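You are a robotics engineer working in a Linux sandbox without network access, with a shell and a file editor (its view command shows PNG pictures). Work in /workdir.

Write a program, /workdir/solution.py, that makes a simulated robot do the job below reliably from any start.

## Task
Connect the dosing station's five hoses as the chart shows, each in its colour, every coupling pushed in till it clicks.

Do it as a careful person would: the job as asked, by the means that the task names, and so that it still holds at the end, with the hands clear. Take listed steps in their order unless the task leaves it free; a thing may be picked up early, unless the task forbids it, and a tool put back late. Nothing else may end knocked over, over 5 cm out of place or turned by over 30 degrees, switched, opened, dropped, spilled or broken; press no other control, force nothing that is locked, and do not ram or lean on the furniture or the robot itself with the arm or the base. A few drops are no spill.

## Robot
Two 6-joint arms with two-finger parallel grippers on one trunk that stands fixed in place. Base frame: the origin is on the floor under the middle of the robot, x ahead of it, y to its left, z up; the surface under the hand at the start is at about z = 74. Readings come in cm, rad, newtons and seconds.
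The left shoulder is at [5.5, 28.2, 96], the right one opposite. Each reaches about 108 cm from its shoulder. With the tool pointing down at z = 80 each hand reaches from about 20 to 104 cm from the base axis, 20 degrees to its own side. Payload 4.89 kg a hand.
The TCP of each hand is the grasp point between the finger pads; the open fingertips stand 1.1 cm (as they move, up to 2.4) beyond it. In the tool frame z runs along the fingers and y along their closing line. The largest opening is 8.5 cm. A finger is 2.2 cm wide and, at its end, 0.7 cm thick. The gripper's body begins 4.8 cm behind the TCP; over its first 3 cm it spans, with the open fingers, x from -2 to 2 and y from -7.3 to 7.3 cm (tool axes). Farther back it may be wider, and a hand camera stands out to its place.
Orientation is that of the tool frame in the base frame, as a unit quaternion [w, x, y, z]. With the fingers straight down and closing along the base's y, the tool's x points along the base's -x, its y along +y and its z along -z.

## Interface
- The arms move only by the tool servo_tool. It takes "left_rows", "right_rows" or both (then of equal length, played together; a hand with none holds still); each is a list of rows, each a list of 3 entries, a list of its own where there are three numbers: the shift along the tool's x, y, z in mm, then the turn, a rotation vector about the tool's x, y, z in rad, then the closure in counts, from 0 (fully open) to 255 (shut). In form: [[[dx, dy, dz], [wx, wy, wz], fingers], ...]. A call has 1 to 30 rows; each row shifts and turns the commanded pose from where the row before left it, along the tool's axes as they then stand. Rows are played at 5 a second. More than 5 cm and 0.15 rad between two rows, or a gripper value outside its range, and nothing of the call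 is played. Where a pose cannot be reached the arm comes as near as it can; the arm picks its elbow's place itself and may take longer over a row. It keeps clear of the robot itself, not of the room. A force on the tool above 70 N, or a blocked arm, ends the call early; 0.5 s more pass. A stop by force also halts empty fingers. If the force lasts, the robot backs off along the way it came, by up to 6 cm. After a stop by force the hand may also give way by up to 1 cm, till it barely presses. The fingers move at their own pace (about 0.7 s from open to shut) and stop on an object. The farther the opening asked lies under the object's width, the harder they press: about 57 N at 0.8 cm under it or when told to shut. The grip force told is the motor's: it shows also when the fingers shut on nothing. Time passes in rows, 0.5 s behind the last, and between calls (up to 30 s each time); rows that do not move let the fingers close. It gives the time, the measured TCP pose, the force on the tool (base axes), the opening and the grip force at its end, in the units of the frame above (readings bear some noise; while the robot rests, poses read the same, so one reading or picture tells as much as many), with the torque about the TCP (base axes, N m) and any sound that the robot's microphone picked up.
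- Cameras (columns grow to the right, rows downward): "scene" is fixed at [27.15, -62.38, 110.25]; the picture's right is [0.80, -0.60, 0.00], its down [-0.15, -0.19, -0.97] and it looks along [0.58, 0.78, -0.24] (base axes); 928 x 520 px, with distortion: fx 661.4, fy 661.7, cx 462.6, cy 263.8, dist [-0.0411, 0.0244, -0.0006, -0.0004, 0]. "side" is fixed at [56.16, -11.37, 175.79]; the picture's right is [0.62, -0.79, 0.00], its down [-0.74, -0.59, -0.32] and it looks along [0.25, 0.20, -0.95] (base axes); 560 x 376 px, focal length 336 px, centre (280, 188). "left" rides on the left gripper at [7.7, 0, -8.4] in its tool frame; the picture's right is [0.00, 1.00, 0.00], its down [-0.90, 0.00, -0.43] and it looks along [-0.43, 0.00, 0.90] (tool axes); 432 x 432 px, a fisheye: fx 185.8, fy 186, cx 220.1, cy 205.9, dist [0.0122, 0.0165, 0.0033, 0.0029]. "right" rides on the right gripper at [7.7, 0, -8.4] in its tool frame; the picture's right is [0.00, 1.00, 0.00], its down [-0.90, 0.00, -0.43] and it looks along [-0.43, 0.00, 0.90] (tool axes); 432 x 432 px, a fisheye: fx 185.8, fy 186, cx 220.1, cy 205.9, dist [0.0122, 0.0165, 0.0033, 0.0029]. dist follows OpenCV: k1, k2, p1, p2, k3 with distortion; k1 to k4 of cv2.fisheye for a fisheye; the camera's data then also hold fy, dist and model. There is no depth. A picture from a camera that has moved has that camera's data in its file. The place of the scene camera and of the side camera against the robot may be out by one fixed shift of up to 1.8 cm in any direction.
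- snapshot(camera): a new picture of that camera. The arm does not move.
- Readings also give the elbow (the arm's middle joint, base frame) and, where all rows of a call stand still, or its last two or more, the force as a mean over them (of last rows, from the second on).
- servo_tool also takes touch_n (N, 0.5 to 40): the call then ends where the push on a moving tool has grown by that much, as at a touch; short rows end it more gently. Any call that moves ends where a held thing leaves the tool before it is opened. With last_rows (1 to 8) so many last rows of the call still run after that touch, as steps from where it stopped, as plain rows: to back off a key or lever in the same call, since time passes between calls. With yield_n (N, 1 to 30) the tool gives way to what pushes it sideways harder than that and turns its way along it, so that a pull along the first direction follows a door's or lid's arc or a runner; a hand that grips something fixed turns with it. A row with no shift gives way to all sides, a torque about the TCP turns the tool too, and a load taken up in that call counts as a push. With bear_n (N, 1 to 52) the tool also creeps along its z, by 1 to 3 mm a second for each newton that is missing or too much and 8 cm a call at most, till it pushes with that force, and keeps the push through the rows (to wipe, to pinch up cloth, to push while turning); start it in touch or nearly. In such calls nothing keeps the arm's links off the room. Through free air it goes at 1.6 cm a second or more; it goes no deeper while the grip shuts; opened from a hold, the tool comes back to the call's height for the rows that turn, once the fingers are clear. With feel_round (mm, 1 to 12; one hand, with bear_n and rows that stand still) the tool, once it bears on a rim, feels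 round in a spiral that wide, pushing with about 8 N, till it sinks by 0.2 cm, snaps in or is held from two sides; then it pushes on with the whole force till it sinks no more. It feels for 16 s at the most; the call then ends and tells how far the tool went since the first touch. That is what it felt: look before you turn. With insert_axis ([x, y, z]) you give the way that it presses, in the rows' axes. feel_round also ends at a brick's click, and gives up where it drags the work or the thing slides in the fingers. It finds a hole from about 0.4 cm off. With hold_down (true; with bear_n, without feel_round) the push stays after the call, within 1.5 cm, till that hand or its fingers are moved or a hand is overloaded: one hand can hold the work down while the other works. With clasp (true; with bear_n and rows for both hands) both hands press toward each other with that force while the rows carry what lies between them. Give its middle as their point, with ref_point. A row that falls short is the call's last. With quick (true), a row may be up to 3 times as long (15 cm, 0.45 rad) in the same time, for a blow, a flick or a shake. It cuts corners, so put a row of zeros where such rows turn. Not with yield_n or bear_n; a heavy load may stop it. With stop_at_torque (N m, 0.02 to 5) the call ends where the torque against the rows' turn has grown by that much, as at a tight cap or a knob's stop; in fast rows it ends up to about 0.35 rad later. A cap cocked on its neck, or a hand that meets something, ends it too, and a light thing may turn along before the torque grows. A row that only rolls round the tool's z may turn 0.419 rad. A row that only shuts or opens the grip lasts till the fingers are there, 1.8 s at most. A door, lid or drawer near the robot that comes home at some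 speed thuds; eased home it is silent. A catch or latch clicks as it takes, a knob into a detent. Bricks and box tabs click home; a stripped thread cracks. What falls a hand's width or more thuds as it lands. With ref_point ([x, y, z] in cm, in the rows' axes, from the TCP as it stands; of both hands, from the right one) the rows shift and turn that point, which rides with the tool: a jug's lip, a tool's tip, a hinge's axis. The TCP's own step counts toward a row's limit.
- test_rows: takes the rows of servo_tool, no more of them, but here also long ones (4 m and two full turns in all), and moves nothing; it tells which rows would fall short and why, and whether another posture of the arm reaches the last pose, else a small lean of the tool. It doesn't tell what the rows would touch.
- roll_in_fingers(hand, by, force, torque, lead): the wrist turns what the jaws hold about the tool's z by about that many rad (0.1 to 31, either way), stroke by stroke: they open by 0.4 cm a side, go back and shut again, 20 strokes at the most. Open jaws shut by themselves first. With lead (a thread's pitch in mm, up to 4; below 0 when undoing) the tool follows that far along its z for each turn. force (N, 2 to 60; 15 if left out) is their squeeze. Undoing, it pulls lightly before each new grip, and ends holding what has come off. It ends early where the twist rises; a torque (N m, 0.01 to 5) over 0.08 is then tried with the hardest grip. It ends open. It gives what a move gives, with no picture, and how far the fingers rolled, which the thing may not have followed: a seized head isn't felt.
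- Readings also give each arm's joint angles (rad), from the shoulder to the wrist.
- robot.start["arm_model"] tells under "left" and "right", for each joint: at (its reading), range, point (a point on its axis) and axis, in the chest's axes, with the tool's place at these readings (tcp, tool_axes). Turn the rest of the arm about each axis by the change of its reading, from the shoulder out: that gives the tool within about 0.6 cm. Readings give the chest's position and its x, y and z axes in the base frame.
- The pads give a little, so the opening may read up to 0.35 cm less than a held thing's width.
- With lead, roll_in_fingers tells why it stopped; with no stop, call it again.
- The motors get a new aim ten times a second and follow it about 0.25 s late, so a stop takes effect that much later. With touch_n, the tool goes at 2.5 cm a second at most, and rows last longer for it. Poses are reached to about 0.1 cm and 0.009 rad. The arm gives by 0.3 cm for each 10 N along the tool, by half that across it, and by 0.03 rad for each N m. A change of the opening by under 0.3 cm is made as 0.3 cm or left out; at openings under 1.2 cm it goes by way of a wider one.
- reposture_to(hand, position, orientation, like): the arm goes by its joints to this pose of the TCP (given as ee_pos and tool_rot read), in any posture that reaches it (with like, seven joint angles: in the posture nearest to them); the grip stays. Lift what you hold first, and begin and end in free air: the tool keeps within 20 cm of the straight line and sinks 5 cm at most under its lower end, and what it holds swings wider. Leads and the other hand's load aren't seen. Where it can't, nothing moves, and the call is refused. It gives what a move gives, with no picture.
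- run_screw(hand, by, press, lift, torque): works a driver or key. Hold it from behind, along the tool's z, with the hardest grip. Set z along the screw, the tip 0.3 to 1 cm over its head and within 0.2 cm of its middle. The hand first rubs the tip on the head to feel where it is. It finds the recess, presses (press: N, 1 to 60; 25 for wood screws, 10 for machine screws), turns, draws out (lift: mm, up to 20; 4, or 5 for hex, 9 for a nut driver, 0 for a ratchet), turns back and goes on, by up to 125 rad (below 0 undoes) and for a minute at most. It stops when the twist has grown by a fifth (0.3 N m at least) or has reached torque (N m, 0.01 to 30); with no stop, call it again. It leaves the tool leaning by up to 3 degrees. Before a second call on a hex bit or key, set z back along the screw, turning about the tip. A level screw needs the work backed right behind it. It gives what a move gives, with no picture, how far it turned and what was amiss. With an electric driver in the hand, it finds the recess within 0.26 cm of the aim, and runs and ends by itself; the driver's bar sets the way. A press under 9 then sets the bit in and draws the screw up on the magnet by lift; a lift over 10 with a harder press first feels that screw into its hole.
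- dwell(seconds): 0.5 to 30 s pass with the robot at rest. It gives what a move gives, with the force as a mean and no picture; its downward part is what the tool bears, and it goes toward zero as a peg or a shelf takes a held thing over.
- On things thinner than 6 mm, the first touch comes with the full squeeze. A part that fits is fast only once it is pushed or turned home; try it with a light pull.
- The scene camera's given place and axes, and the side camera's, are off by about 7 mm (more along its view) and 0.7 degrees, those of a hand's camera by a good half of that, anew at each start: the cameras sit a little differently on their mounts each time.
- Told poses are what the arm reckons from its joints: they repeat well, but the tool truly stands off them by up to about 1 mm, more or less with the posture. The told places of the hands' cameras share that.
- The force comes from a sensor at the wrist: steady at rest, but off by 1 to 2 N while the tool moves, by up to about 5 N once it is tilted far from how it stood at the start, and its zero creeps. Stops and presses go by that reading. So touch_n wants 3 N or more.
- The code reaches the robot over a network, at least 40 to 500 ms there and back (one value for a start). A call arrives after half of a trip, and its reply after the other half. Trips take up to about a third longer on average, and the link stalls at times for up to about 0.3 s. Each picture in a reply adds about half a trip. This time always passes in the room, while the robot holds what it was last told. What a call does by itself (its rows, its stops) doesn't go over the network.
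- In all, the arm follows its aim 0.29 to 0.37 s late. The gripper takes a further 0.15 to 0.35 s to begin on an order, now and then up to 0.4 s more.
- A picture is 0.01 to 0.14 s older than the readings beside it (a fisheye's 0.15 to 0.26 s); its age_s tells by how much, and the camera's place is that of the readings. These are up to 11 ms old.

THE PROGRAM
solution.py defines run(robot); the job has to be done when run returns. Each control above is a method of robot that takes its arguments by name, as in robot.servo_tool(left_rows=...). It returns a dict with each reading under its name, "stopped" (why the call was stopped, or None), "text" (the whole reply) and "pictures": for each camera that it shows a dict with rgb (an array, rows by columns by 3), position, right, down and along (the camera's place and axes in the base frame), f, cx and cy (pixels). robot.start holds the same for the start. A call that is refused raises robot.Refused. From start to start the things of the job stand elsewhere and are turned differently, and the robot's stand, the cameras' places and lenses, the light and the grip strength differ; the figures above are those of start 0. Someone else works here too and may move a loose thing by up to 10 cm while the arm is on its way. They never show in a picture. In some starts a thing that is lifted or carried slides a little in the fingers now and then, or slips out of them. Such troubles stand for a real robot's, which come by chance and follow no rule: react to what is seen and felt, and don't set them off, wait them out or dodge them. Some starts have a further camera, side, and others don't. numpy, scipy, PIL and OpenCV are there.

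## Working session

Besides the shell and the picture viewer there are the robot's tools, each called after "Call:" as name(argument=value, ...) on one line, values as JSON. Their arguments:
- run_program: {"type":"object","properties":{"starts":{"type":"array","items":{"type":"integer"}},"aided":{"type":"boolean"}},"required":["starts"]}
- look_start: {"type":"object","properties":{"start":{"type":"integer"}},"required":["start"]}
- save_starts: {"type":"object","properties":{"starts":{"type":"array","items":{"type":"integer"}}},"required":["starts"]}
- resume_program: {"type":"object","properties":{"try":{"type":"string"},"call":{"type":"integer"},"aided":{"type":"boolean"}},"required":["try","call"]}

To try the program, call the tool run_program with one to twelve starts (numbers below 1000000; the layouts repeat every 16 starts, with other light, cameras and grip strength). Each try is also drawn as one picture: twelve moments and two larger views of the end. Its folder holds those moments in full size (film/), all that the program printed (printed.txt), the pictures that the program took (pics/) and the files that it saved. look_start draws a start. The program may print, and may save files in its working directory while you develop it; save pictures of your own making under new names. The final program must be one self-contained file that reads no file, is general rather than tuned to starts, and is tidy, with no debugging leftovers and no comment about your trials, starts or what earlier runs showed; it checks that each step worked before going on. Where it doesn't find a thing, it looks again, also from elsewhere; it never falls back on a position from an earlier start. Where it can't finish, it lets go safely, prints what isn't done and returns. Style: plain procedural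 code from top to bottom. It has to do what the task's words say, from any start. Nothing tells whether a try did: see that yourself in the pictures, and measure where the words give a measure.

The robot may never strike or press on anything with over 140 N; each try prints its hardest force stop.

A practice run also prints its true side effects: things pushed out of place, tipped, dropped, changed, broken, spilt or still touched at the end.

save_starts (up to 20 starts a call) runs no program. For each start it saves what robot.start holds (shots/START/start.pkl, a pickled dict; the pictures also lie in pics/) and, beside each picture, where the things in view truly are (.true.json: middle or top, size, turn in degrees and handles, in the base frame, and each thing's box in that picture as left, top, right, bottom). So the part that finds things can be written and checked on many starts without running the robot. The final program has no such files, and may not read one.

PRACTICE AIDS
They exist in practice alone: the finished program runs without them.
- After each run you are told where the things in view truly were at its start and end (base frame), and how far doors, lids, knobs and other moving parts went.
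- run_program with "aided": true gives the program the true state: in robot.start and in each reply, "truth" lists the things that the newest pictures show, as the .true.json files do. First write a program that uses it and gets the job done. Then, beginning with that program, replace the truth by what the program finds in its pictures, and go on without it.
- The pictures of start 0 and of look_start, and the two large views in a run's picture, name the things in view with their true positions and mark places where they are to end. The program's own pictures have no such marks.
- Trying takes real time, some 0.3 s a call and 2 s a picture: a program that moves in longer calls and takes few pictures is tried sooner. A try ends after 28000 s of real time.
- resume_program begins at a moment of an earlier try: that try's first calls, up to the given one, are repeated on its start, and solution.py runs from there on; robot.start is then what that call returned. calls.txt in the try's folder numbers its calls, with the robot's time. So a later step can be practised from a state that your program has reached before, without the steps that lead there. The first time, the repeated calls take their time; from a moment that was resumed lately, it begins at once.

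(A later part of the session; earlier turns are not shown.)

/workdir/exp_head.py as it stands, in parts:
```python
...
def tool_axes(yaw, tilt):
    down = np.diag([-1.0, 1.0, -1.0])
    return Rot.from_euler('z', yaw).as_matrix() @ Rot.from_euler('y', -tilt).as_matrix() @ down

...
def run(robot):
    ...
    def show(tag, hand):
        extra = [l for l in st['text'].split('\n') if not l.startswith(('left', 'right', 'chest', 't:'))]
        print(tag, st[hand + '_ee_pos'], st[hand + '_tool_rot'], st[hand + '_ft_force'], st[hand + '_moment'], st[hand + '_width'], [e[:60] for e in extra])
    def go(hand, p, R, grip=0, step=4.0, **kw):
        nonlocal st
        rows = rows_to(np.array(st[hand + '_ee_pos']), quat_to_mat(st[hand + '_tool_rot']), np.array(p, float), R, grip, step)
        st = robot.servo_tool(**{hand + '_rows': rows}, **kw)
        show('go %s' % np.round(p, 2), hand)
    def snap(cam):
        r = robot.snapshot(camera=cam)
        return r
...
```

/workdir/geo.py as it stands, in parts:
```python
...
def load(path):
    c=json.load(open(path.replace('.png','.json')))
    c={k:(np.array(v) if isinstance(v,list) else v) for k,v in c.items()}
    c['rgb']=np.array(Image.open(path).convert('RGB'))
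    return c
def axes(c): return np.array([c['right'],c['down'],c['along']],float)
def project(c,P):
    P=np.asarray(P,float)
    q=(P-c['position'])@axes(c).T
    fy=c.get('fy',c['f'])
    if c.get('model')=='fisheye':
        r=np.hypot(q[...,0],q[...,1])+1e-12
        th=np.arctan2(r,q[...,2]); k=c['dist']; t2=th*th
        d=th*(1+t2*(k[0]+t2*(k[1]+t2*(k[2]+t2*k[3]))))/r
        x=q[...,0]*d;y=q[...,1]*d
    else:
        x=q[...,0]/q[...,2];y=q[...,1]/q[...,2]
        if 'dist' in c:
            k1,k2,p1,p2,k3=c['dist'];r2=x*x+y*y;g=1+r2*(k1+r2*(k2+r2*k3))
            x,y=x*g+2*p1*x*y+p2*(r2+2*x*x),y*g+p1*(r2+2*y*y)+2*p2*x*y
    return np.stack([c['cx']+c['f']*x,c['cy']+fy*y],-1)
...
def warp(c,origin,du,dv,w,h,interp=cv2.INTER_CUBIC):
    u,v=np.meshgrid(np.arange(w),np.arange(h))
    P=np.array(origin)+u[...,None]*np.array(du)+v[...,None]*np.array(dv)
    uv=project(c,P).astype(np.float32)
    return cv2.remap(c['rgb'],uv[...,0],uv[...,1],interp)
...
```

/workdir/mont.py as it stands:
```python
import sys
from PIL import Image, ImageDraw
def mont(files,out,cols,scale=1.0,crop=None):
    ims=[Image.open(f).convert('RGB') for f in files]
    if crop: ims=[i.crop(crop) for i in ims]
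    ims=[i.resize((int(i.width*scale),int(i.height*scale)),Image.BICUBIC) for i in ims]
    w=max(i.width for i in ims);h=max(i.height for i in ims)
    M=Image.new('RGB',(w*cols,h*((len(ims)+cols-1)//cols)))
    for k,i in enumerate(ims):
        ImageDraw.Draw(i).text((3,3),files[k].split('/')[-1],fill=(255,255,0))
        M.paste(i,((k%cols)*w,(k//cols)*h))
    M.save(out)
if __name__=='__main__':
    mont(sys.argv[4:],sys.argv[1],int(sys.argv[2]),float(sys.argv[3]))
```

Call:
run_program(starts=[0], aided=true)

```text
start 0: the program ran to its end; ended at 100 s after 83 calls; force stops 0; side effects: ds blue hose0 b is still touched; picture: runs/004_start0/film.png
truly, at the start (base frame, cm): blue hose middle [68.9, 25.6, 74.4]; blue coupling middle [77.4, 35.5, 74.9], turned -61.0 degrees; blue coupling middle [81.8, 27.7, 74.9], turned -61.0 degrees; pink hose middle [69.6, 12.1, 74.4]; pink coupling middle [78.1, 22.0, 74.9], turned -60.0 degrees; pink coupling middle [82.5, 14.2, 74.9], turned -61.0 degrees; blue hose middle [77.9, 7.9, 75.0]; blue coupling middle [85.9, -1.6, 74.9], turned -160.0 degrees; blue coupling middle [80.8, -4.7, 74.9], turned -149.0 degrees; pink hose middle [68.3, -11.8, 74.7]; pink coupling middle [80.2, -8.4, 74.9], turned -95.0 degrees; pink coupling middle [80.7, -13.3, 75.6], turned -78.0 degrees; green hose middle [73.6, -15.1, 74.4]; green coupling middle [86.4, -18.2, 74.9], turned -125.0 degrees; green coupling middle [80.6, -26.5, 74.9], turned -128.0 degrees
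truly, at the end (base frame, cm): blue hose middle [73.0, 19.2, 75.5]; blue coupling middle [77.7, 34.2, 74.9], turned -39.0 degrees; blue coupling middle [88.3, 14.5, 78.0], turned -90.0 degrees; pink hose middle [69.6, 12.1, 74.4]; pink coupling middle [78.1, 22.0, 74.9], turned -60.0 degrees; pink coupling middle [82.5, 14.3, 74.9], turned -61.0 degrees; blue hose middle [77.9, 7.9, 75.0]; blue coupling middle [85.9, -1.6, 74.9], turned -160.0 degrees; blue coupling middle [80.8, -4.7, 74.9], turned -149.0 degrees; pink hose middle [68.3, -11.8, 74.7]; pink coupling middle [80.2, -8.4, 74.9], turned -95.0 degrees; pink coupling middle [80.7, -13.3, 75.6], turned -78.0 degrees; green hose middle [73.6, -15.1, 74.4]; green coupling middle [86.4, -18.2, 74.9], turned -125.0 degrees; green coupling middle [80.6, -26.5, 74.9], turned -128.0 degrees
, 14.51, 79.89] [0.213, -0.001, 0.977, -0.001] [1.0, 0.8, 0.7] [-0.08, 0.21, -0.04] 1.79 []
rel [1.5, 0, 0] [85.81, 14.47, 79.92] [0.214, -0.001, 0.977, -0.001] [1.2, 1.1, 2.0] [-0.13, 0.27, -0.07] 1.79 ['stopped in row 7 (left hand): the force on the tool changed ']
rel [0.15, 0, 0] [85.82, 14.47, 79.93] [0.213, -0.001, 0.977, -0.001] [-2.7, 1.3, 2.9] [-0.14, 0.29, -0.07] 1.79 []
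rel [0.15, 0, 0] [85.97, 14.48, 79.93] [0.212, -0.002, 0.977, 0.0] [-2.6, 1.0, 1.0] [-0.18, 0.28, -0.08] 1.79 []
rel [0.15, 0, 0] [86.05, 14.47, 79.92] [0.211, -0.002, 0.977, 0.0] [-5.7, 1.4, 1.3] [-0.22, 0.3, -0.1] 1.79 []
rel [0.15, 0, 0] [86.13, 14.45, 79.93] [0.21, -0.001, 0.978, 0.0] [-8.7, 2.4, 1.8] [-0.14, 0.37, -0.05] 1.79 []
rel [0.15, 0, 0] [86.33, 14.48, 79.93] [0.211, -0.001, 0.977, 0.0] [-5.9, 2.0, 1.0] [-0.27, 0.25, -0.13] 1.79 []
rel [0.15, 0, 0] [86.53, 14.48, 79.93] [0.211, -0.001, 0.977, 0.0] [-5.8, 3.2, 1.2] [-0.26, 0.35, -0.11] 1.79 []
rel [0.15, 0, 0] [86.55, 14.49, 79.93] [0.21, -0.001, 0.978, 0.0] [-7.9, 2.3, 1.7] [-0.28, 0.33, -0.12] 1.79 []
rel [0.15, 0, 0] [86.62, 14.46, 79.93] [0.209, -0.002, 0.978, 0.0] [-13.7, 3.1, 2.9] [-0.19, 0.39, -0.05] 1.79 []
[('b', [77.7, 34.2, 74.9], 51.0, 90), ('b', [88.4, 14.5, 78.0], 0.0, 89), ('p', [78.1, 22.0, 74.9], 30.0, 90), ('p', [82.5, 14.3, 74.9], 29.0, 90), ('b', [85.9, -1.6, 74.9], -70.0, 88), ('b', [80.8, -4.7, 74.9], -59.0, 90), ('p', [80.2, -8.4, 74.9], -5.0, 90), ('p', [80.7, -13.3, 75.6], 12.0, 90), ('g', [86.4, -18.2, 74.9], -35.0, 90), ('g', [80.6, -26.5, 74.9], -38.0, 90)]
rel [-0.15, 0, 0] [86.62, 14.47, 79.92] [0.211, -0.001, 0.978, 0.0] [-8.5, 1.8, 2.0] [-0.2, 0.38, -0.09] 1.79 []
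rel [-0.15, 0, 0] [86.61, 14.47, 79.91] [0.211, -0.001, 0.977, 0.0] [-4.0, 1.8, 1.3] [-0.24, 0.29, -0.11] 1.79 []
rel [-0.15, 0, 0] [86.6, 14.47, 79.89] [0.213, -0.001, 0.977, -0.001] [0.4, 1.7, 1.1] [-0.22, 0.23, -0.11] 1.79 []
rel [-0.15, 0, 0] [86.59, 14.48, 79.88] [0.217, -0.002, 0.976, -0.001] [7.1, 0.2, -0.2] [-0.25, 0.16, -0.16] 1.79 []
rel [-0.15, 0, 0] [86.45, 14.49, 79.9] [0.217, -0.002, 0.976, -0.001] [6.9, 0.8, 0.0] [-0.27, 0.11, -0.16] 1.79 []
[('b', [77.7, 34.2, 74.9], 51.0, 90), ('b', [88.3, 14.5, 78.0], 0.0, 90), ('p', [78.1, 22.0, 74.9], 30.0, 90), ('p', [82.5, 14.3, 74.9], 29.0, 90), ('b', [85.9, -1.6, 74.9], -70.0, 88), ('b', [80.8, -4.7, 74.9], -59.0, 90), ('p', [80.2, -8.4, 74.9], -5.0, 90), ('p', [80.7, -13.3, 75.6], 12.0, 90), ('g', [86.4, -18.2, 74.9], -35.0, 90), ('g', [80.6, -26.5, 74.9], -38.0, 90)]
```

```bash
cd /workdir; cut -c1-170 runs/004_start0/printed.txt | sed 's/stopped in row/sr/; s/(left hand): the force on the tool change.*//' | tail -n +6
```

```text
go [84.75 14.5  79.9 ] [84.74, 14.51, 79.94] [0.216, 0.001, 0.976, 0.001] [1.6, 1.7, 0.4] [-0.19, 0.27, -0.1] 1.79 []
rel [0, 0, 0] [84.72, 14.52, 79.9] [0.216, 0.001, 0.976, 0.001] [1.6, 2.1, 0.6] [-0.25, 0.28, -0.12] 1.79 []
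rel [0, 0.02, 0] [84.72, 14.52, 79.9] [0.216, 0.001, 0.976, 0.001] [1.4, 1.9, 0.6] [-0.23, 0.23, -0.12] 1.79 []
rel [0, 0.02, 0] [84.72, 14.52, 79.9] [0.216, 0.001, 0.976, 0.001] [1.6, 1.9, 0.5] [-0.23, 0.27, -0.12] 1.79 []
rel [0, 0.05, 0] [84.77, 14.59, 79.89] [0.216, 0.001, 0.976, 0.001] [0.7, 1.6, 0.9] [-0.19, 0.18, -0.1] 1.79 []
rel [0, 0.05, 0] [84.77, 14.59, 79.89] [0.216, 0.001, 0.976, 0.001] [0.9, 1.5, 0.8] [-0.19, 0.2, -0.1] 1.79 []
rel [0, 0.1, 0] [84.74, 14.74, 79.87] [0.216, 0.001, 0.976, 0.001] [1.3, 1.3, 1.0] [-0.15, 0.27, -0.09] 1.79 []
rel [0, -0.1, 0] [84.75, 14.62, 79.87] [0.216, 0.001, 0.976, 0.001] [2.2, 1.3, 0.8] [-0.15, 0.37, -0.11] 1.79 []
rel [0, 0.1, 0] [84.76, 14.75, 79.87] [0.216, 0.001, 0.976, 0.001] [1.1, 1.6, 0.4] [-0.2, 0.2, -0.12] 1.79 []
rel [0, -0.24, 0] [84.73, 14.51, 79.87] [0.216, 0.001, 0.976, 0.001] [1.2, 0.8, 0.9] [-0.08, 0.25, -0.06] 1.79 []
rel [0, 0, 0.05] [84.73, 14.51, 79.87] [0.216, 0.001, 0.976, 0.001] [1.2, 1.0, 1.1] [-0.11, 0.25, -0.08] 1.79 []
rel [0, 0, 0.05] [84.71, 14.52, 79.96] [0.215, 0.001, 0.977, 0.001] [0.9, 0.9, 1.4] [-0.13, 0.25, -0.08] 1.79 []
rel [0, 0, -0.1] [84.74, 14.51, 79.88] [0.216, 0.001, 0.976, 0.001] [0.5, 1.1, 1.9] [-0.13, 0.21, -0.09] 1.79 []
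rel [0.5, 0, 0] [85.23, 14.51, 79.85] [0.215, 0.001, 0.977, 0.001] [1.3, 0.6, 0.9] [-0.08, 0.26, -0.05] 1.79 []
rel [-0.5, 0, 0] [84.71, 14.49, 79.86] [0.216, 0.001, 0.976, 0.001] [0.6, 1.0, 0.8] [-0.1, 0.16, -0.07] 1.79 []
rel [0.5, 0, 0] [85.24, 14.49, 79.86] [0.215, 0.001, 0.977, 0.001] [0.9, 0.7, 0.9] [-0.08, 0.22, -0.05] 1.79 []
rel [-0.5, 0, 0] [84.74, 14.49, 79.89] [0.216, 0.001, 0.976, 0.001] [1.1, 1.2, 1.2] [-0.13, 0.24, -0.09] 1.79 []
rel [-3, 0, 0] [81.71, 14.47, 79.9] [0.215, 0.001, 0.977, 0.001] [2.0, 1.1, 0.6] [-0.12, 0.31, -0.07] 1.79 []
rel [3, 0, 0] [84.72, 14.5, 79.89] [0.216, 0.001, 0.976, 0.001] [1.0, 1.3, 0.5] [-0.16, 0.19, -0.11] 1.79 []
rel [-3, 0, 0] [81.73, 14.49, 79.88] [0.215, 0.001, 0.977, 0.001] [1.9, 0.7, 0.8] [-0.09, 0.32, -0.07] 1.79 []
rel [3, 0, 0] [84.71, 14.51, 79.9] [0.216, 0.001, 0.976, 0.001] [0.9, 0.5, 0.4] [-0.05, 0.16, -0.05] 1.79 []
from -0.3 0 [85.15, 14.18, 79.95]
rel [1.5, 0, 0] [85.54, 14.2, 79.9] [0.218, -0.003, 0.976, -0.001] [0.2, 0.9, 1.3] [-0.1, 0.23, -0.06] 1.79 ['sr 6 
from -0.2 0 [85.11, 14.28, 79.77]
rel [1.5, 0, 0] [85.58, 14.24, 79.78] [0.216, 0.001, 0.976, 0.001] [0.3, 1.4, 1.1] [-0.15, 0.21, -0.07] 1.79 ['sr 5 
from -0.1 0 [85.13, 14.45, 79.95]
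rel [1.5, 0, 0] [85.99, 14.42, 79.85] [0.213, -0.004, 0.977, -0.002] [2.2, 1.1, 0.7] [-0.12, 0.29, -0.05] 1.79 ['sr 8 (left hand): the force on the tool chang
from 0 0 [85.14, 14.44, 79.8]
rel [1.5, 0, 0] [85.93, 14.5, 79.82] [0.216, 0.001, 0.976, 0.001] [1.5, 1.1, 0.7] [-0.16, 0.19, -0.1] 1.79 ['sr 7 
from 0.1 0 [85.13, 14.59, 79.87]
rel [1.5, 0, 0] [85.85, 14.52, 79.87] [0.216, 0.002, 0.976, 0.0] [1.9, -0.9, 0.5] [-0.21, 0.21, -0.18] 1.79 ['sr 7 
from 0.2 0 [85.15, 14.64, 79.83]
rel [1.5, 0, 0] [85.68, 14.61, 79.88] [0.216, 0.0, 0.976, 0.0] [1.0, 0.6, 1.0] [-0.17, 0.26, -0.11] 1.79 ['sr 6 
from 0.3 0 [85.06, 14.8, 79.86]
rel [1.5, 0, 0] [85.59, 14.83, 79.93] [0.216, 0.0, 0.976, 0.0] [0.0, 0.9, 0.8] [-0.13, 0.12, -0.08] 1.79 ['sr 6 
from 0 -0.3 [85.12, 14.55, 79.63]
rel [1.5, 0, 0] [85.57, 14.52, 79.59] [0.214, 0.0, 0.977, 0.001] [0.8, 0.8, 0.8] [-0.12, 0.27, -0.06] 1.79 ['sr 6 
from 0 -0.2 [85.14, 14.6, 79.69]
rel [1.5, 0, 0] [85.72, 14.52, 79.74] [0.217, -0.001, 0.976, -0.002] [1.3, 1.8, 0.3] [-0.21, 0.21, -0.12] 1.79 ['sr 6 (left hand): the force on the tool chang
from 0 -0.1 [85.19, 14.52, 79.8]
rel [1.5, 0, 0] [86.0, 14.49, 79.81] [0.217, -0.001, 0.976, -0.002] [2.0, 1.3, 0.6] [-0.17, 0.23, -0.07] 1.79 ['sr 8 
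from 0 0.1 [85.15, 14.58, 80.03]
rel [1.5, 0, 0] [85.79, 14.54, 79.9] [0.214, -0.002, 0.977, -0.001] [0.4, 1.1, -1.3] [-0.16, 0.28, -0.08] 1.79 ['sr 7 (left hand): the force on the tool chang
from 0 0.2 [85.1, 14.47, 80.02]
rel [1.5, 0, 0] [86.03, 14.47, 79.95] [0.215, 0.0, 0.977, 0.002] [1.8, 0.5, 0.5] [-0.12, 0.24, -0.08] 1.79 ['sr 8 
from 0 0.3 [85.2, 14.52, 80.27]
rel [1.5, 0, 0] [85.57, 14.5, 80.22] [0.218, 0.003, 0.976, -0.001] [0.2, 0.8, 1.4] [-0.11, 0.23, -0.06] 1.79 ['sr 5 
go [85.15 14.5  79.9 ] [85.2, 14.52, 79.9] [0.218, -0.001, 0.976, -0.001] [2.1, 1.9, 0.9] [-0.24, 0.36, -0.11] 1.79 []
go [85.15 14.5  79.9 ] [85.04, 14.51, 79.89] [0.213, -0.001, 0.977, -0.001] [1.0, 0.8, 0.7] [-0.08, 0.21, -0.04] 1.79 []
rel [1.5, 0, 0] [85.81, 14.47, 79.92] [0.214, -0.001, 0.977, -0.001] [1.2, 1.1, 2.0] [-0.13, 0.27, -0.07] 1.79 ['sr 7 (left hand): the force on the tool chang
rel [0.15, 0, 0] [85.82, 14.47, 79.93] [0.213, -0.001, 0.977, -0.001] [-2.7, 1.3, 2.9] [-0.14, 0.29, -0.07] 1.79 []
rel [0.15, 0, 0] [85.97, 14.48, 79.93] [0.212, -0.002, 0.977, 0.0] [-2.6, 1.0, 1.0] [-0.18, 0.28, -0.08] 1.79 []
rel [0.15, 0, 0] [86.05, 14.47, 79.92] [0.211, -0.002, 0.977, 0.0] [-5.7, 1.4, 1.3] [-0.22, 0.3, -0.1] 1.79 []
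rel [0.15, 0, 0] [86.13, 14.45, 79.93] [0.21, -0.001, 0.978, 0.0] [-8.7, 2.4, 1.8] [-0.14, 0.37, -0.05] 1.79 []
rel [0.15, 0, 0] [86.33, 14.48, 79.93] [0.211, -0.001, 0.977, 0.0] [-5.9, 2.0, 1.0] [-0.27, 0.25, -0.13] 1.79 []
rel [0.15, 0, 0] [86.53, 14.48, 79.93] [0.211, -0.001, 0.977, 0.0] [-5.8, 3.2, 1.2] [-0.26, 0.35, -0.11] 1.79 []
rel [0.15, 0, 0] [86.55, 14.49, 79.93] [0.21, -0.001, 0.978, 0.0] [-7.9, 2.3, 1.7] [-0.28, 0.33, -0.12] 1.79 []
rel [0.15, 0, 0] [86.62, 14.46, 79.93] [0.209, -0.002, 0.978, 0.0] [-13.7, 3.1, 2.9] [-0.19, 0.39, -0.05] 1.79 []
[('b', [77.7, 34.2, 74.9], 51.0, 90), ('b', [88.4, 14.5, 78.0], 0.0, 89), ('p', [78.1, 22.0, 74.9], 30.0, 90), ('p', [82.5, 14.3, 74.9], 29.0, 90), ('b', [85.9, -1.6, 74.
rel [-0.15, 0, 0] [86.62, 14.47, 79.92] [0.211, -0.001, 0.978, 0.0] [-8.5, 1.8, 2.0] [-0.2, 0.38, -0.09] 1.79 []
rel [-0.15, 0, 0] [86.61, 14.47, 79.91] [0.211, -0.001, 0.977, 0.0] [-4.0, 1.8, 1.3] [-0.24, 0.29, -0.11] 1.79 []
rel [-0.15, 0, 0] [86.6, 14.47, 79.89] [0.213, -0.001, 0.977, -0.001] [0.4, 1.7, 1.1] [-0.22, 0.23, -0.11] 1.79 []
rel [-0.15, 0, 0] [86.59, 14.48, 79.88] [0.217, -0.002, 0.976, -0.001] [7.1, 0.2, -0.2] [-0.25, 0.16, -0.16] 1.79 []
rel [-0.15, 0, 0] [86.45, 14.49, 79.9] [0.217, -0.002, 0.976, -0.001] [6.9, 0.8, 0.0] [-0.27, 0.11, -0.16] 1.79 []
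[('b', [77.7, 34.2, 74.9], 51.0, 90), ('b', [88.3, 14.5, 78.0], 0.0, 90), ('p', [78.1, 22.0, 74.9], 30.0, 90), ('p', [82.5, 14.3, 74.9], 29.0, 90), ('b', [85.9, -1.6, 74.
```

```bash
cd /workdir
python3 - <<'EOF'
head=open('exp_head.py').read()
head=head.replace("**{hand + '_rows': rows}, **kw)\n        show('go %s' % np.round(p, 2), hand)","**{hand + '_rows': rows+[[[0,0,0],[0,0,0],grip]]*2}, **kw)\n        print(st[hand+'_ee_pos'], st[hand+'_tool_rot'], st[hand+'_width'], grip)")
body='''
    go('left',[62,14,92],tool_axes(0,0),140)
    go('right',[62,-14,104],tool_axes(d(90),d(60)),0); snap('right')
    go('left',[62,14,92],tool_axes(d(-90),0),140); snap('right')
    go('left',[62,14,92],tool_axes(d(-90),0),200); snap('right')
    go('left',[62,14,92],tool_axes(d(-90),0),0); snap('right')
    for g in (100,120,160,170,180,220,230,240): go('left',[62,14,92],tool_axes(d(-90),0),g)
    go('right',[60,-35,104],tool_axes(0,0),0)
    go('left',[62,20,95],tool_axes(0,d(25)),0); snap('left')
    go('left',[76,20,88],tool_axes(0,d(55)),0); snap('left')
    go('left',[78,20,84],tool_axes(0,d(25)),0); snap('left')
    go('left',[78,12,84],tool_axes(d(35),d(25)),0); snap('left')
    go('left',[78,20,84],tool_axes(d(-35),d(25)),0); snap('left')
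    go('left',[82,15,90],tool_axes(0,d(0)),0); snap('left')
    go('left',[78,6,84],tool_axes(0,d(25)),0); snap('left')
    go('left',[94,12,100],tool_axes(0,d(-10)),0); snap('left')
    go('left',[80,5,108],tool_axes(0,d(75)),0); snap('left')
    go('left',[60,35,104],tool_axes(0,0),0)
    go('right',[62,-20,95],tool_axes(0,d(25)),0); snap('right')
    go('right',[76,-20,88],tool_axes(0,d(55)),0); snap('right')
    go('right',[78,-20,84],tool_axes(0,d(25)),0); snap('right')
    go('right',[78,-12,84],tool_axes(d(-35),d(25)),0); snap('right')
    go('right',[78,-20,84],tool_axes(d(35),d(25)),0); snap('right')
    go('right',[82,-15,90],tool_axes(0,d(0)),0); snap('right')
    go('right',[78,-6,84],tool_axes(0,d(25)),0); snap('right')
'''
open('solution.py','w').write(head+body)
EOF
```

```text
(no output)
```

Call:
run_program(starts=[0])

```text
start 0: the program ran to its end; ended at 74 s after 51 calls; force stops 0; side effects: none; picture: runs/005_start0/film.png
truly, at the start (base frame, cm): blue hose middle [68.9, 25.6, 74.4]; blue coupling middle [77.4, 35.5, 74.9], turned -61.0 degrees; blue coupling middle [81.8, 27.7, 74.9], turned -61.0 degrees; pink hose middle [69.6, 12.1, 74.4]; pink coupling middle [78.1, 22.0, 74.9], turned -60.0 degrees; pink coupling middle [82.5, 14.2, 74.9], turned -61.0 degrees; blue hose middle [77.9, 7.9, 75.0]; blue coupling middle [85.9, -1.6, 74.9], turned -160.0 degrees; blue coupling middle [80.8, -4.7, 74.9], turned -149.0 degrees; pink hose middle [68.3, -11.8, 74.7]; pink coupling middle [80.2, -8.4, 74.9], turned -95.0 degrees; pink coupling middle [80.7, -13.3, 75.6], turned -78.0 degrees; green hose middle [73.6, -15.1, 74.4]; green coupling middle [86.4, -18.2, 74.9], turned -125.0 degrees; green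 coupling middle [80.6, -26.5, 74.9], turned -128.0 degrees
truly, at the end (base frame, cm): blue hose middle [68.9, 25.6, 74.4]; blue coupling middle [77.4, 35.5, 74.9], turned -61.0 degrees; blue coupling middle [81.8, 27.7, 74.9], turned -61.0 degrees; pink hose middle [69.6, 12.1, 74.4]; pink coupling middle [78.1, 22.0, 74.9], turned -60.0 degrees; pink coupling middle [82.5, 14.2, 74.9], turned -61.0 degrees; blue hose middle [77.9, 7.9, 75.0]; blue coupling middle [85.9, -1.6, 74.9], turned -160.0 degrees; blue coupling middle [80.8, -4.7, 74.9], turned -149.0 degrees; pink hose middle [68.3, -11.8, 74.7]; pink coupling middle [80.2, -8.4, 74.9], turned -95.0 degrees; pink coupling middle [80.7, -13.3, 75.6], turned -78.0 degrees; green hose middle [73.6, -15.1, 74.4]; green coupling middle [86.4, -18.2, 74.9], turned -125.0 degrees; green coupling middle [80.6, -26.5, 74.9], turned -128.0 degrees
[61.98, 13.99, 92.01] [-0.001, -0.001, 1.0, 0.0] 3.81 140
[62.06, -13.99, 104.0] [-0.353, 0.612, -0.612, -0.354] 8.51 0
[61.98, 14.01, 92.01] [-0.001, 0.708, 0.707, 0.0] 3.81 140
[61.98, 14.01, 92.02] [-0.001, 0.708, 0.707, 0.0] 1.79 200
[62.04, 13.97, 91.98] [0.003, 0.708, 0.707, 0.001] 8.51 0
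[61.97, 14.02, 91.98] [-0.001, 0.708, 0.707, 0.0] 5.24 100
[62.03, 13.96, 91.98] [-0.001, 0.708, 0.707, 0.0] 4.51 120
[61.96, 14.02, 92.04] [-0.001, 0.704, 0.71, 0.0] 3.11 160
[62.03, 13.98, 91.97] [0.003, 0.708, 0.707, 0.001] 2.83 170
[62.03, 13.98, 91.97] [-0.001, 0.708, 0.706, 0.0] 2.52 180
[61.94, 14.05, 92.09] [-0.001, 0.708, 0.706, 0.0] 1.12 220
[62.02, 14.02, 91.98] [0.002, 0.705, 0.709, 0.0] 0.87 230
[62.02, 14.01, 91.95] [-0.002, 0.708, 0.706, -0.001] 0.48 240
[59.92, -35.07, 104.01] [0.001, -0.001, 1.0, 0.0] 8.51 0
[62.04, 20.02, 95.04] [0.216, -0.001, 0.976, -0.001] 8.51 0
[75.93, 19.98, 87.98] [0.462, 0.0, 0.887, -0.002] 8.51 0
[78.04, 19.97, 84.0] [0.216, 0.001, 0.976, 0.001] 8.51 0
[78.03, 12.01, 84.05] [0.207, -0.293, 0.931, 0.065] 8.51 0
[77.94, 20.02, 84.03] [0.205, 0.292, 0.932, -0.066] 8.51 0
[81.98, 14.97, 89.93] [0.002, 0.001, 1.0, 0.002] 8.51 0
[77.99, 5.99, 84.1] [0.216, -0.003, 0.976, 0.0] 8.51 0
[89.4, 10.35, 95.45] [0.0, 0.0, 1.0, -0.001] 8.51 0
[80.0, 4.96, 108.02] [0.61, 0.001, 0.792, -0.002] 8.51 0
[59.9, 34.99, 104.11] [-0.003, 0.0, 1.0, -0.001] 8.51 0
[62.05, -20.01, 95.0] [0.216, 0.002, 0.976, -0.001] 8.51 0
[76.03, -20.0, 87.97] [0.462, 0.001, 0.887, -0.002] 8.51 0
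[78.1, -19.99, 84.02] [0.218, 0.0, 0.976, 0.002] 8.51 0
[77.89, -12.05, 83.99] [0.206, 0.291, 0.932, -0.065] 8.51 0
[77.98, -19.96, 84.02] [0.206, -0.293, 0.932, 0.065] 8.51 0
[82.01, -15.03, 90.0] [0.003, -0.002, 1.0, -0.002] 8.51 0
[77.98, -5.98, 84.12] [0.215, 0.002, 0.977, 0.001] 8.51 0
```

```bash
cd /workdir; ls runs/005_start0/pics/*.png | xargs -n1 basename | tr '\n' ' '; cat > t1.py <<'EOF'
from geo import *
import glob
fs=sorted(glob.glob('runs/005_start0/pics/*right.png'))[1:5]
rows=[]
for f in fs[:3]:
    c=load(f)
    im=warp(c,[62-15,14,92+22],[.05,0,0],[0,0,-.05],560 if f==fs[0] else 560,520)
    im=(255*(im/255.)**.6).astype(np.uint8)
    for k in range(-14,14,2):
        cv2.line(im,(300+k*20,0),(300+k*20,520),(255,255,0) if k==0 else (90,160,90)); cv2.putText(im,str(k),(302+k*20,510),0,.4,(255,0,0))
    for k in range(-4,22,2):
        cv2.line(im,(0,440-k*20),(560,440-k*20),(255,255,0) if k==0 else (90,160,90)); cv2.putText(im,str(k),(2,438-k*20),0,.4,(255,0,0))
    rows.append(im)
Image.fromarray(np.hstack(rows)).save('v/a.png')
EOF
python3 t1.py
```

```text
000_left.png 000_right.png 000_scene.png 000_side.png 004_right.png 006_right.png 009_right.png 011_right.png 025_left.png 028_left.png 030_left.png 032_left.png 035_left.png 037_left.png 039_left.png 042_left.png 044_left.png 048_right.png 050_right.png 053_right.png 055_right.png 058_right.png 060_right.png 062_right.png 
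```

View /workdir/v/a.png

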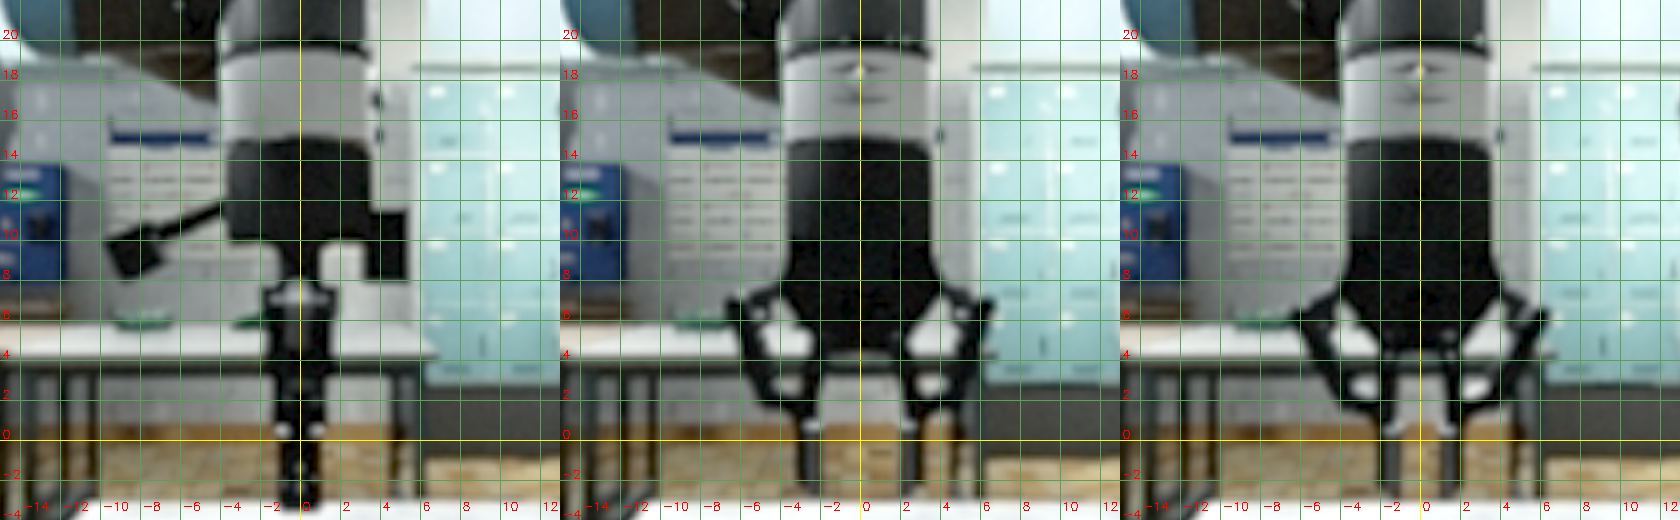

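```bash
cd /workdir; cat > t2.py <<'EOF'
from geo import *
import glob
from scipy.spatial.transform import Rotation as Rot
from scipy.optimize import least_squares
Y=np.array([34.8,24.8,14.5,9,2.5,-3,-11.5,-17,-22.5,-31.7])
def corr(c,m):
    c=dict(c);A=axes(c);c['position']=c['position']+m[:3]@A;A=Rot.from_rotvec(m[3:]).as_matrix()@A
    c['right'],c['down'],c['along']=A;return c
r=np.hypot(*np.meshgrid(np.arange(-24,25)*.05,np.arange(-24,25)*.05))
K=((r>.95)&(r<1.13))/((r>.95)&(r<1.13)).sum()-((r>.55)&(r<.85))/((r>.55)&(r<.85)).sum()
def find(c,P,s=1.2):
    n=int(s/.05)+24
    g=warp(c,P+[0,n*.05,n*.05],[0,-.05,0],[0,0,-.05],2*n+1,2*n+1).astype(np.float32).max(-1)
    sc=cv2.filter2D(np.log(g+25),-1,K)[24:-24,24:-24]
    i,j=np.unravel_index(sc.argmax(),sc.shape)
    return P+[0,(n-24-j)*.05,(n-24-i)*.05],sc.max()
for hand,ids in (('left',(25,28,30,32,35,37,39)),('right',(48,50,53,55,58,60,62))):
    cs=[load(f'runs/005_start0/pics/{i:03d}_{hand}.png') for i in ids]
    P=np.stack([np.full(10,89.7),Y,np.full(10,78)],1);m=np.zeros(6)
    for it in range(2):
        obs=[]
        for k,c in enumerate(cs):
            cc=corr(c,m)
            for i in range(10):
                d=P[i]-cc['position'];dist=np.linalg.norm(d);uv=project(cc,P[i])
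                if d[0]/dist<.6 or dist>35 or (uv[1]>228 and abs(uv[0]-220)>40): continue
                Q,s=find(cc,P[i],1.2 if it==0 else .4)
                if s>.2: obs.append((k,i,project(cc,Q),s))
        def res(x):
            cc=[corr(c,x[:6]) for c in cs];Q=x[6:].reshape(10,3)
            return np.concatenate([project(cc[k],Q[i])-uv for k,i,uv,s in obs]+[(Q-P).ravel()*.01])
        o=least_squares(res,np.r_[m,P.ravel()],loss='soft_l1',f_scale=.3);m=o.x[:6];P=o.x[6:].reshape(10,3)
    print(hand,len(obs),m.round(4),'rms',np.sqrt((o.fun[:-30]**2).mean()).round(3),'scores',np.round(np.percentile([q[3] for q in obs],[0,10,50,90]),2))
    print(P.round(2).T,np.bincount([q[1] for q in obs]))
    np.save(f'm_{hand}.npy',m)
rows=[]
for hand,i,y0 in (('left',28,42),('right',50,2)):
    c=corr(load(f'runs/005_start0/pics/{i:03d}_{hand}.png'),np.load(f'm_{hand}.npy'))
    im=warp(c,[89.7,y0,94],[0,-.05,0],[0,0,-.05],840,420)
    for k in range(0,42,2): cv2.line(im,(k*20,0),(k*20,420),(90,160,90)); cv2.putText(im,str(y0-k),(2+k*20,415),0,.4,(255,255,0))
    for k in range(0,21,2): cv2.line(im,(0,k*20),(840,k*20),(90,160,90)); cv2.putText(im,str(20-k),(2,k*20-2),0,.4,(255,255,0))
    rows.append(im)
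Image.fromarray(np.hstack(rows)).save('v/a.png')
c=corr(load(f'runs/005_start0/pics/042_left.png'),np.load(f'm_left.npy'))
print(c['position'])
a=warp(c,[104,42,82.7],[0,-.08,0],[-.08,0,0],700,300);b=load(f'runs/005_start0/pics/044_left.png')['rgb'][::-1,::-1][60:360]
for x in (89.7,88.7): cv2.line(a,(0,int((104-x)/.08)),(700,int((104-x)/.08)),(255,255,0))
Image.fromarray(np.hstack([a,b])).save('v/b.png')
EOF
python3 t2.py
```

```text
left 17 [ 3.504e-01 -9.130e-02  7.390e-02 -2.000e-04  3.700e-03  2.700e-03] rms 0.015 scores [0.28 0.83 0.93 1.03]
[[ 89.49  89.65  89.56  89.57  89.44  89.7   90.24  89.7   89.7   89.7 ]
 [ 35.01  25.12  14.59   9.11   2.63  -3.01 -11.13 -17.   -22.5  -31.7 ]
 [ 78.15  78.07  78.07  78.08  78.14  78.02  78.5   78.    78.    78.  ]] [2 3 4 3 3 1 1]
right 17 [-0.2926  0.4264  0.1092  0.005  -0.0107 -0.0017] rms 0.0 scores [0.59 0.76 0.87 1.  ]
[[ 89.7   89.7   89.7   89.57  89.42  89.4   89.43  89.47  89.52  89.42]
 [ 34.8   24.8   14.5    9.21   2.6   -2.95 -11.49 -16.97 -22.5  -31.47]
 [ 78.    78.    78.    78.07  78.15  78.16  78.16  78.14  78.11  78.16]] [0 0 0 1 2 3 2 4 3 2]
[ 81.68898475  10.75039246 103.88405149]
```

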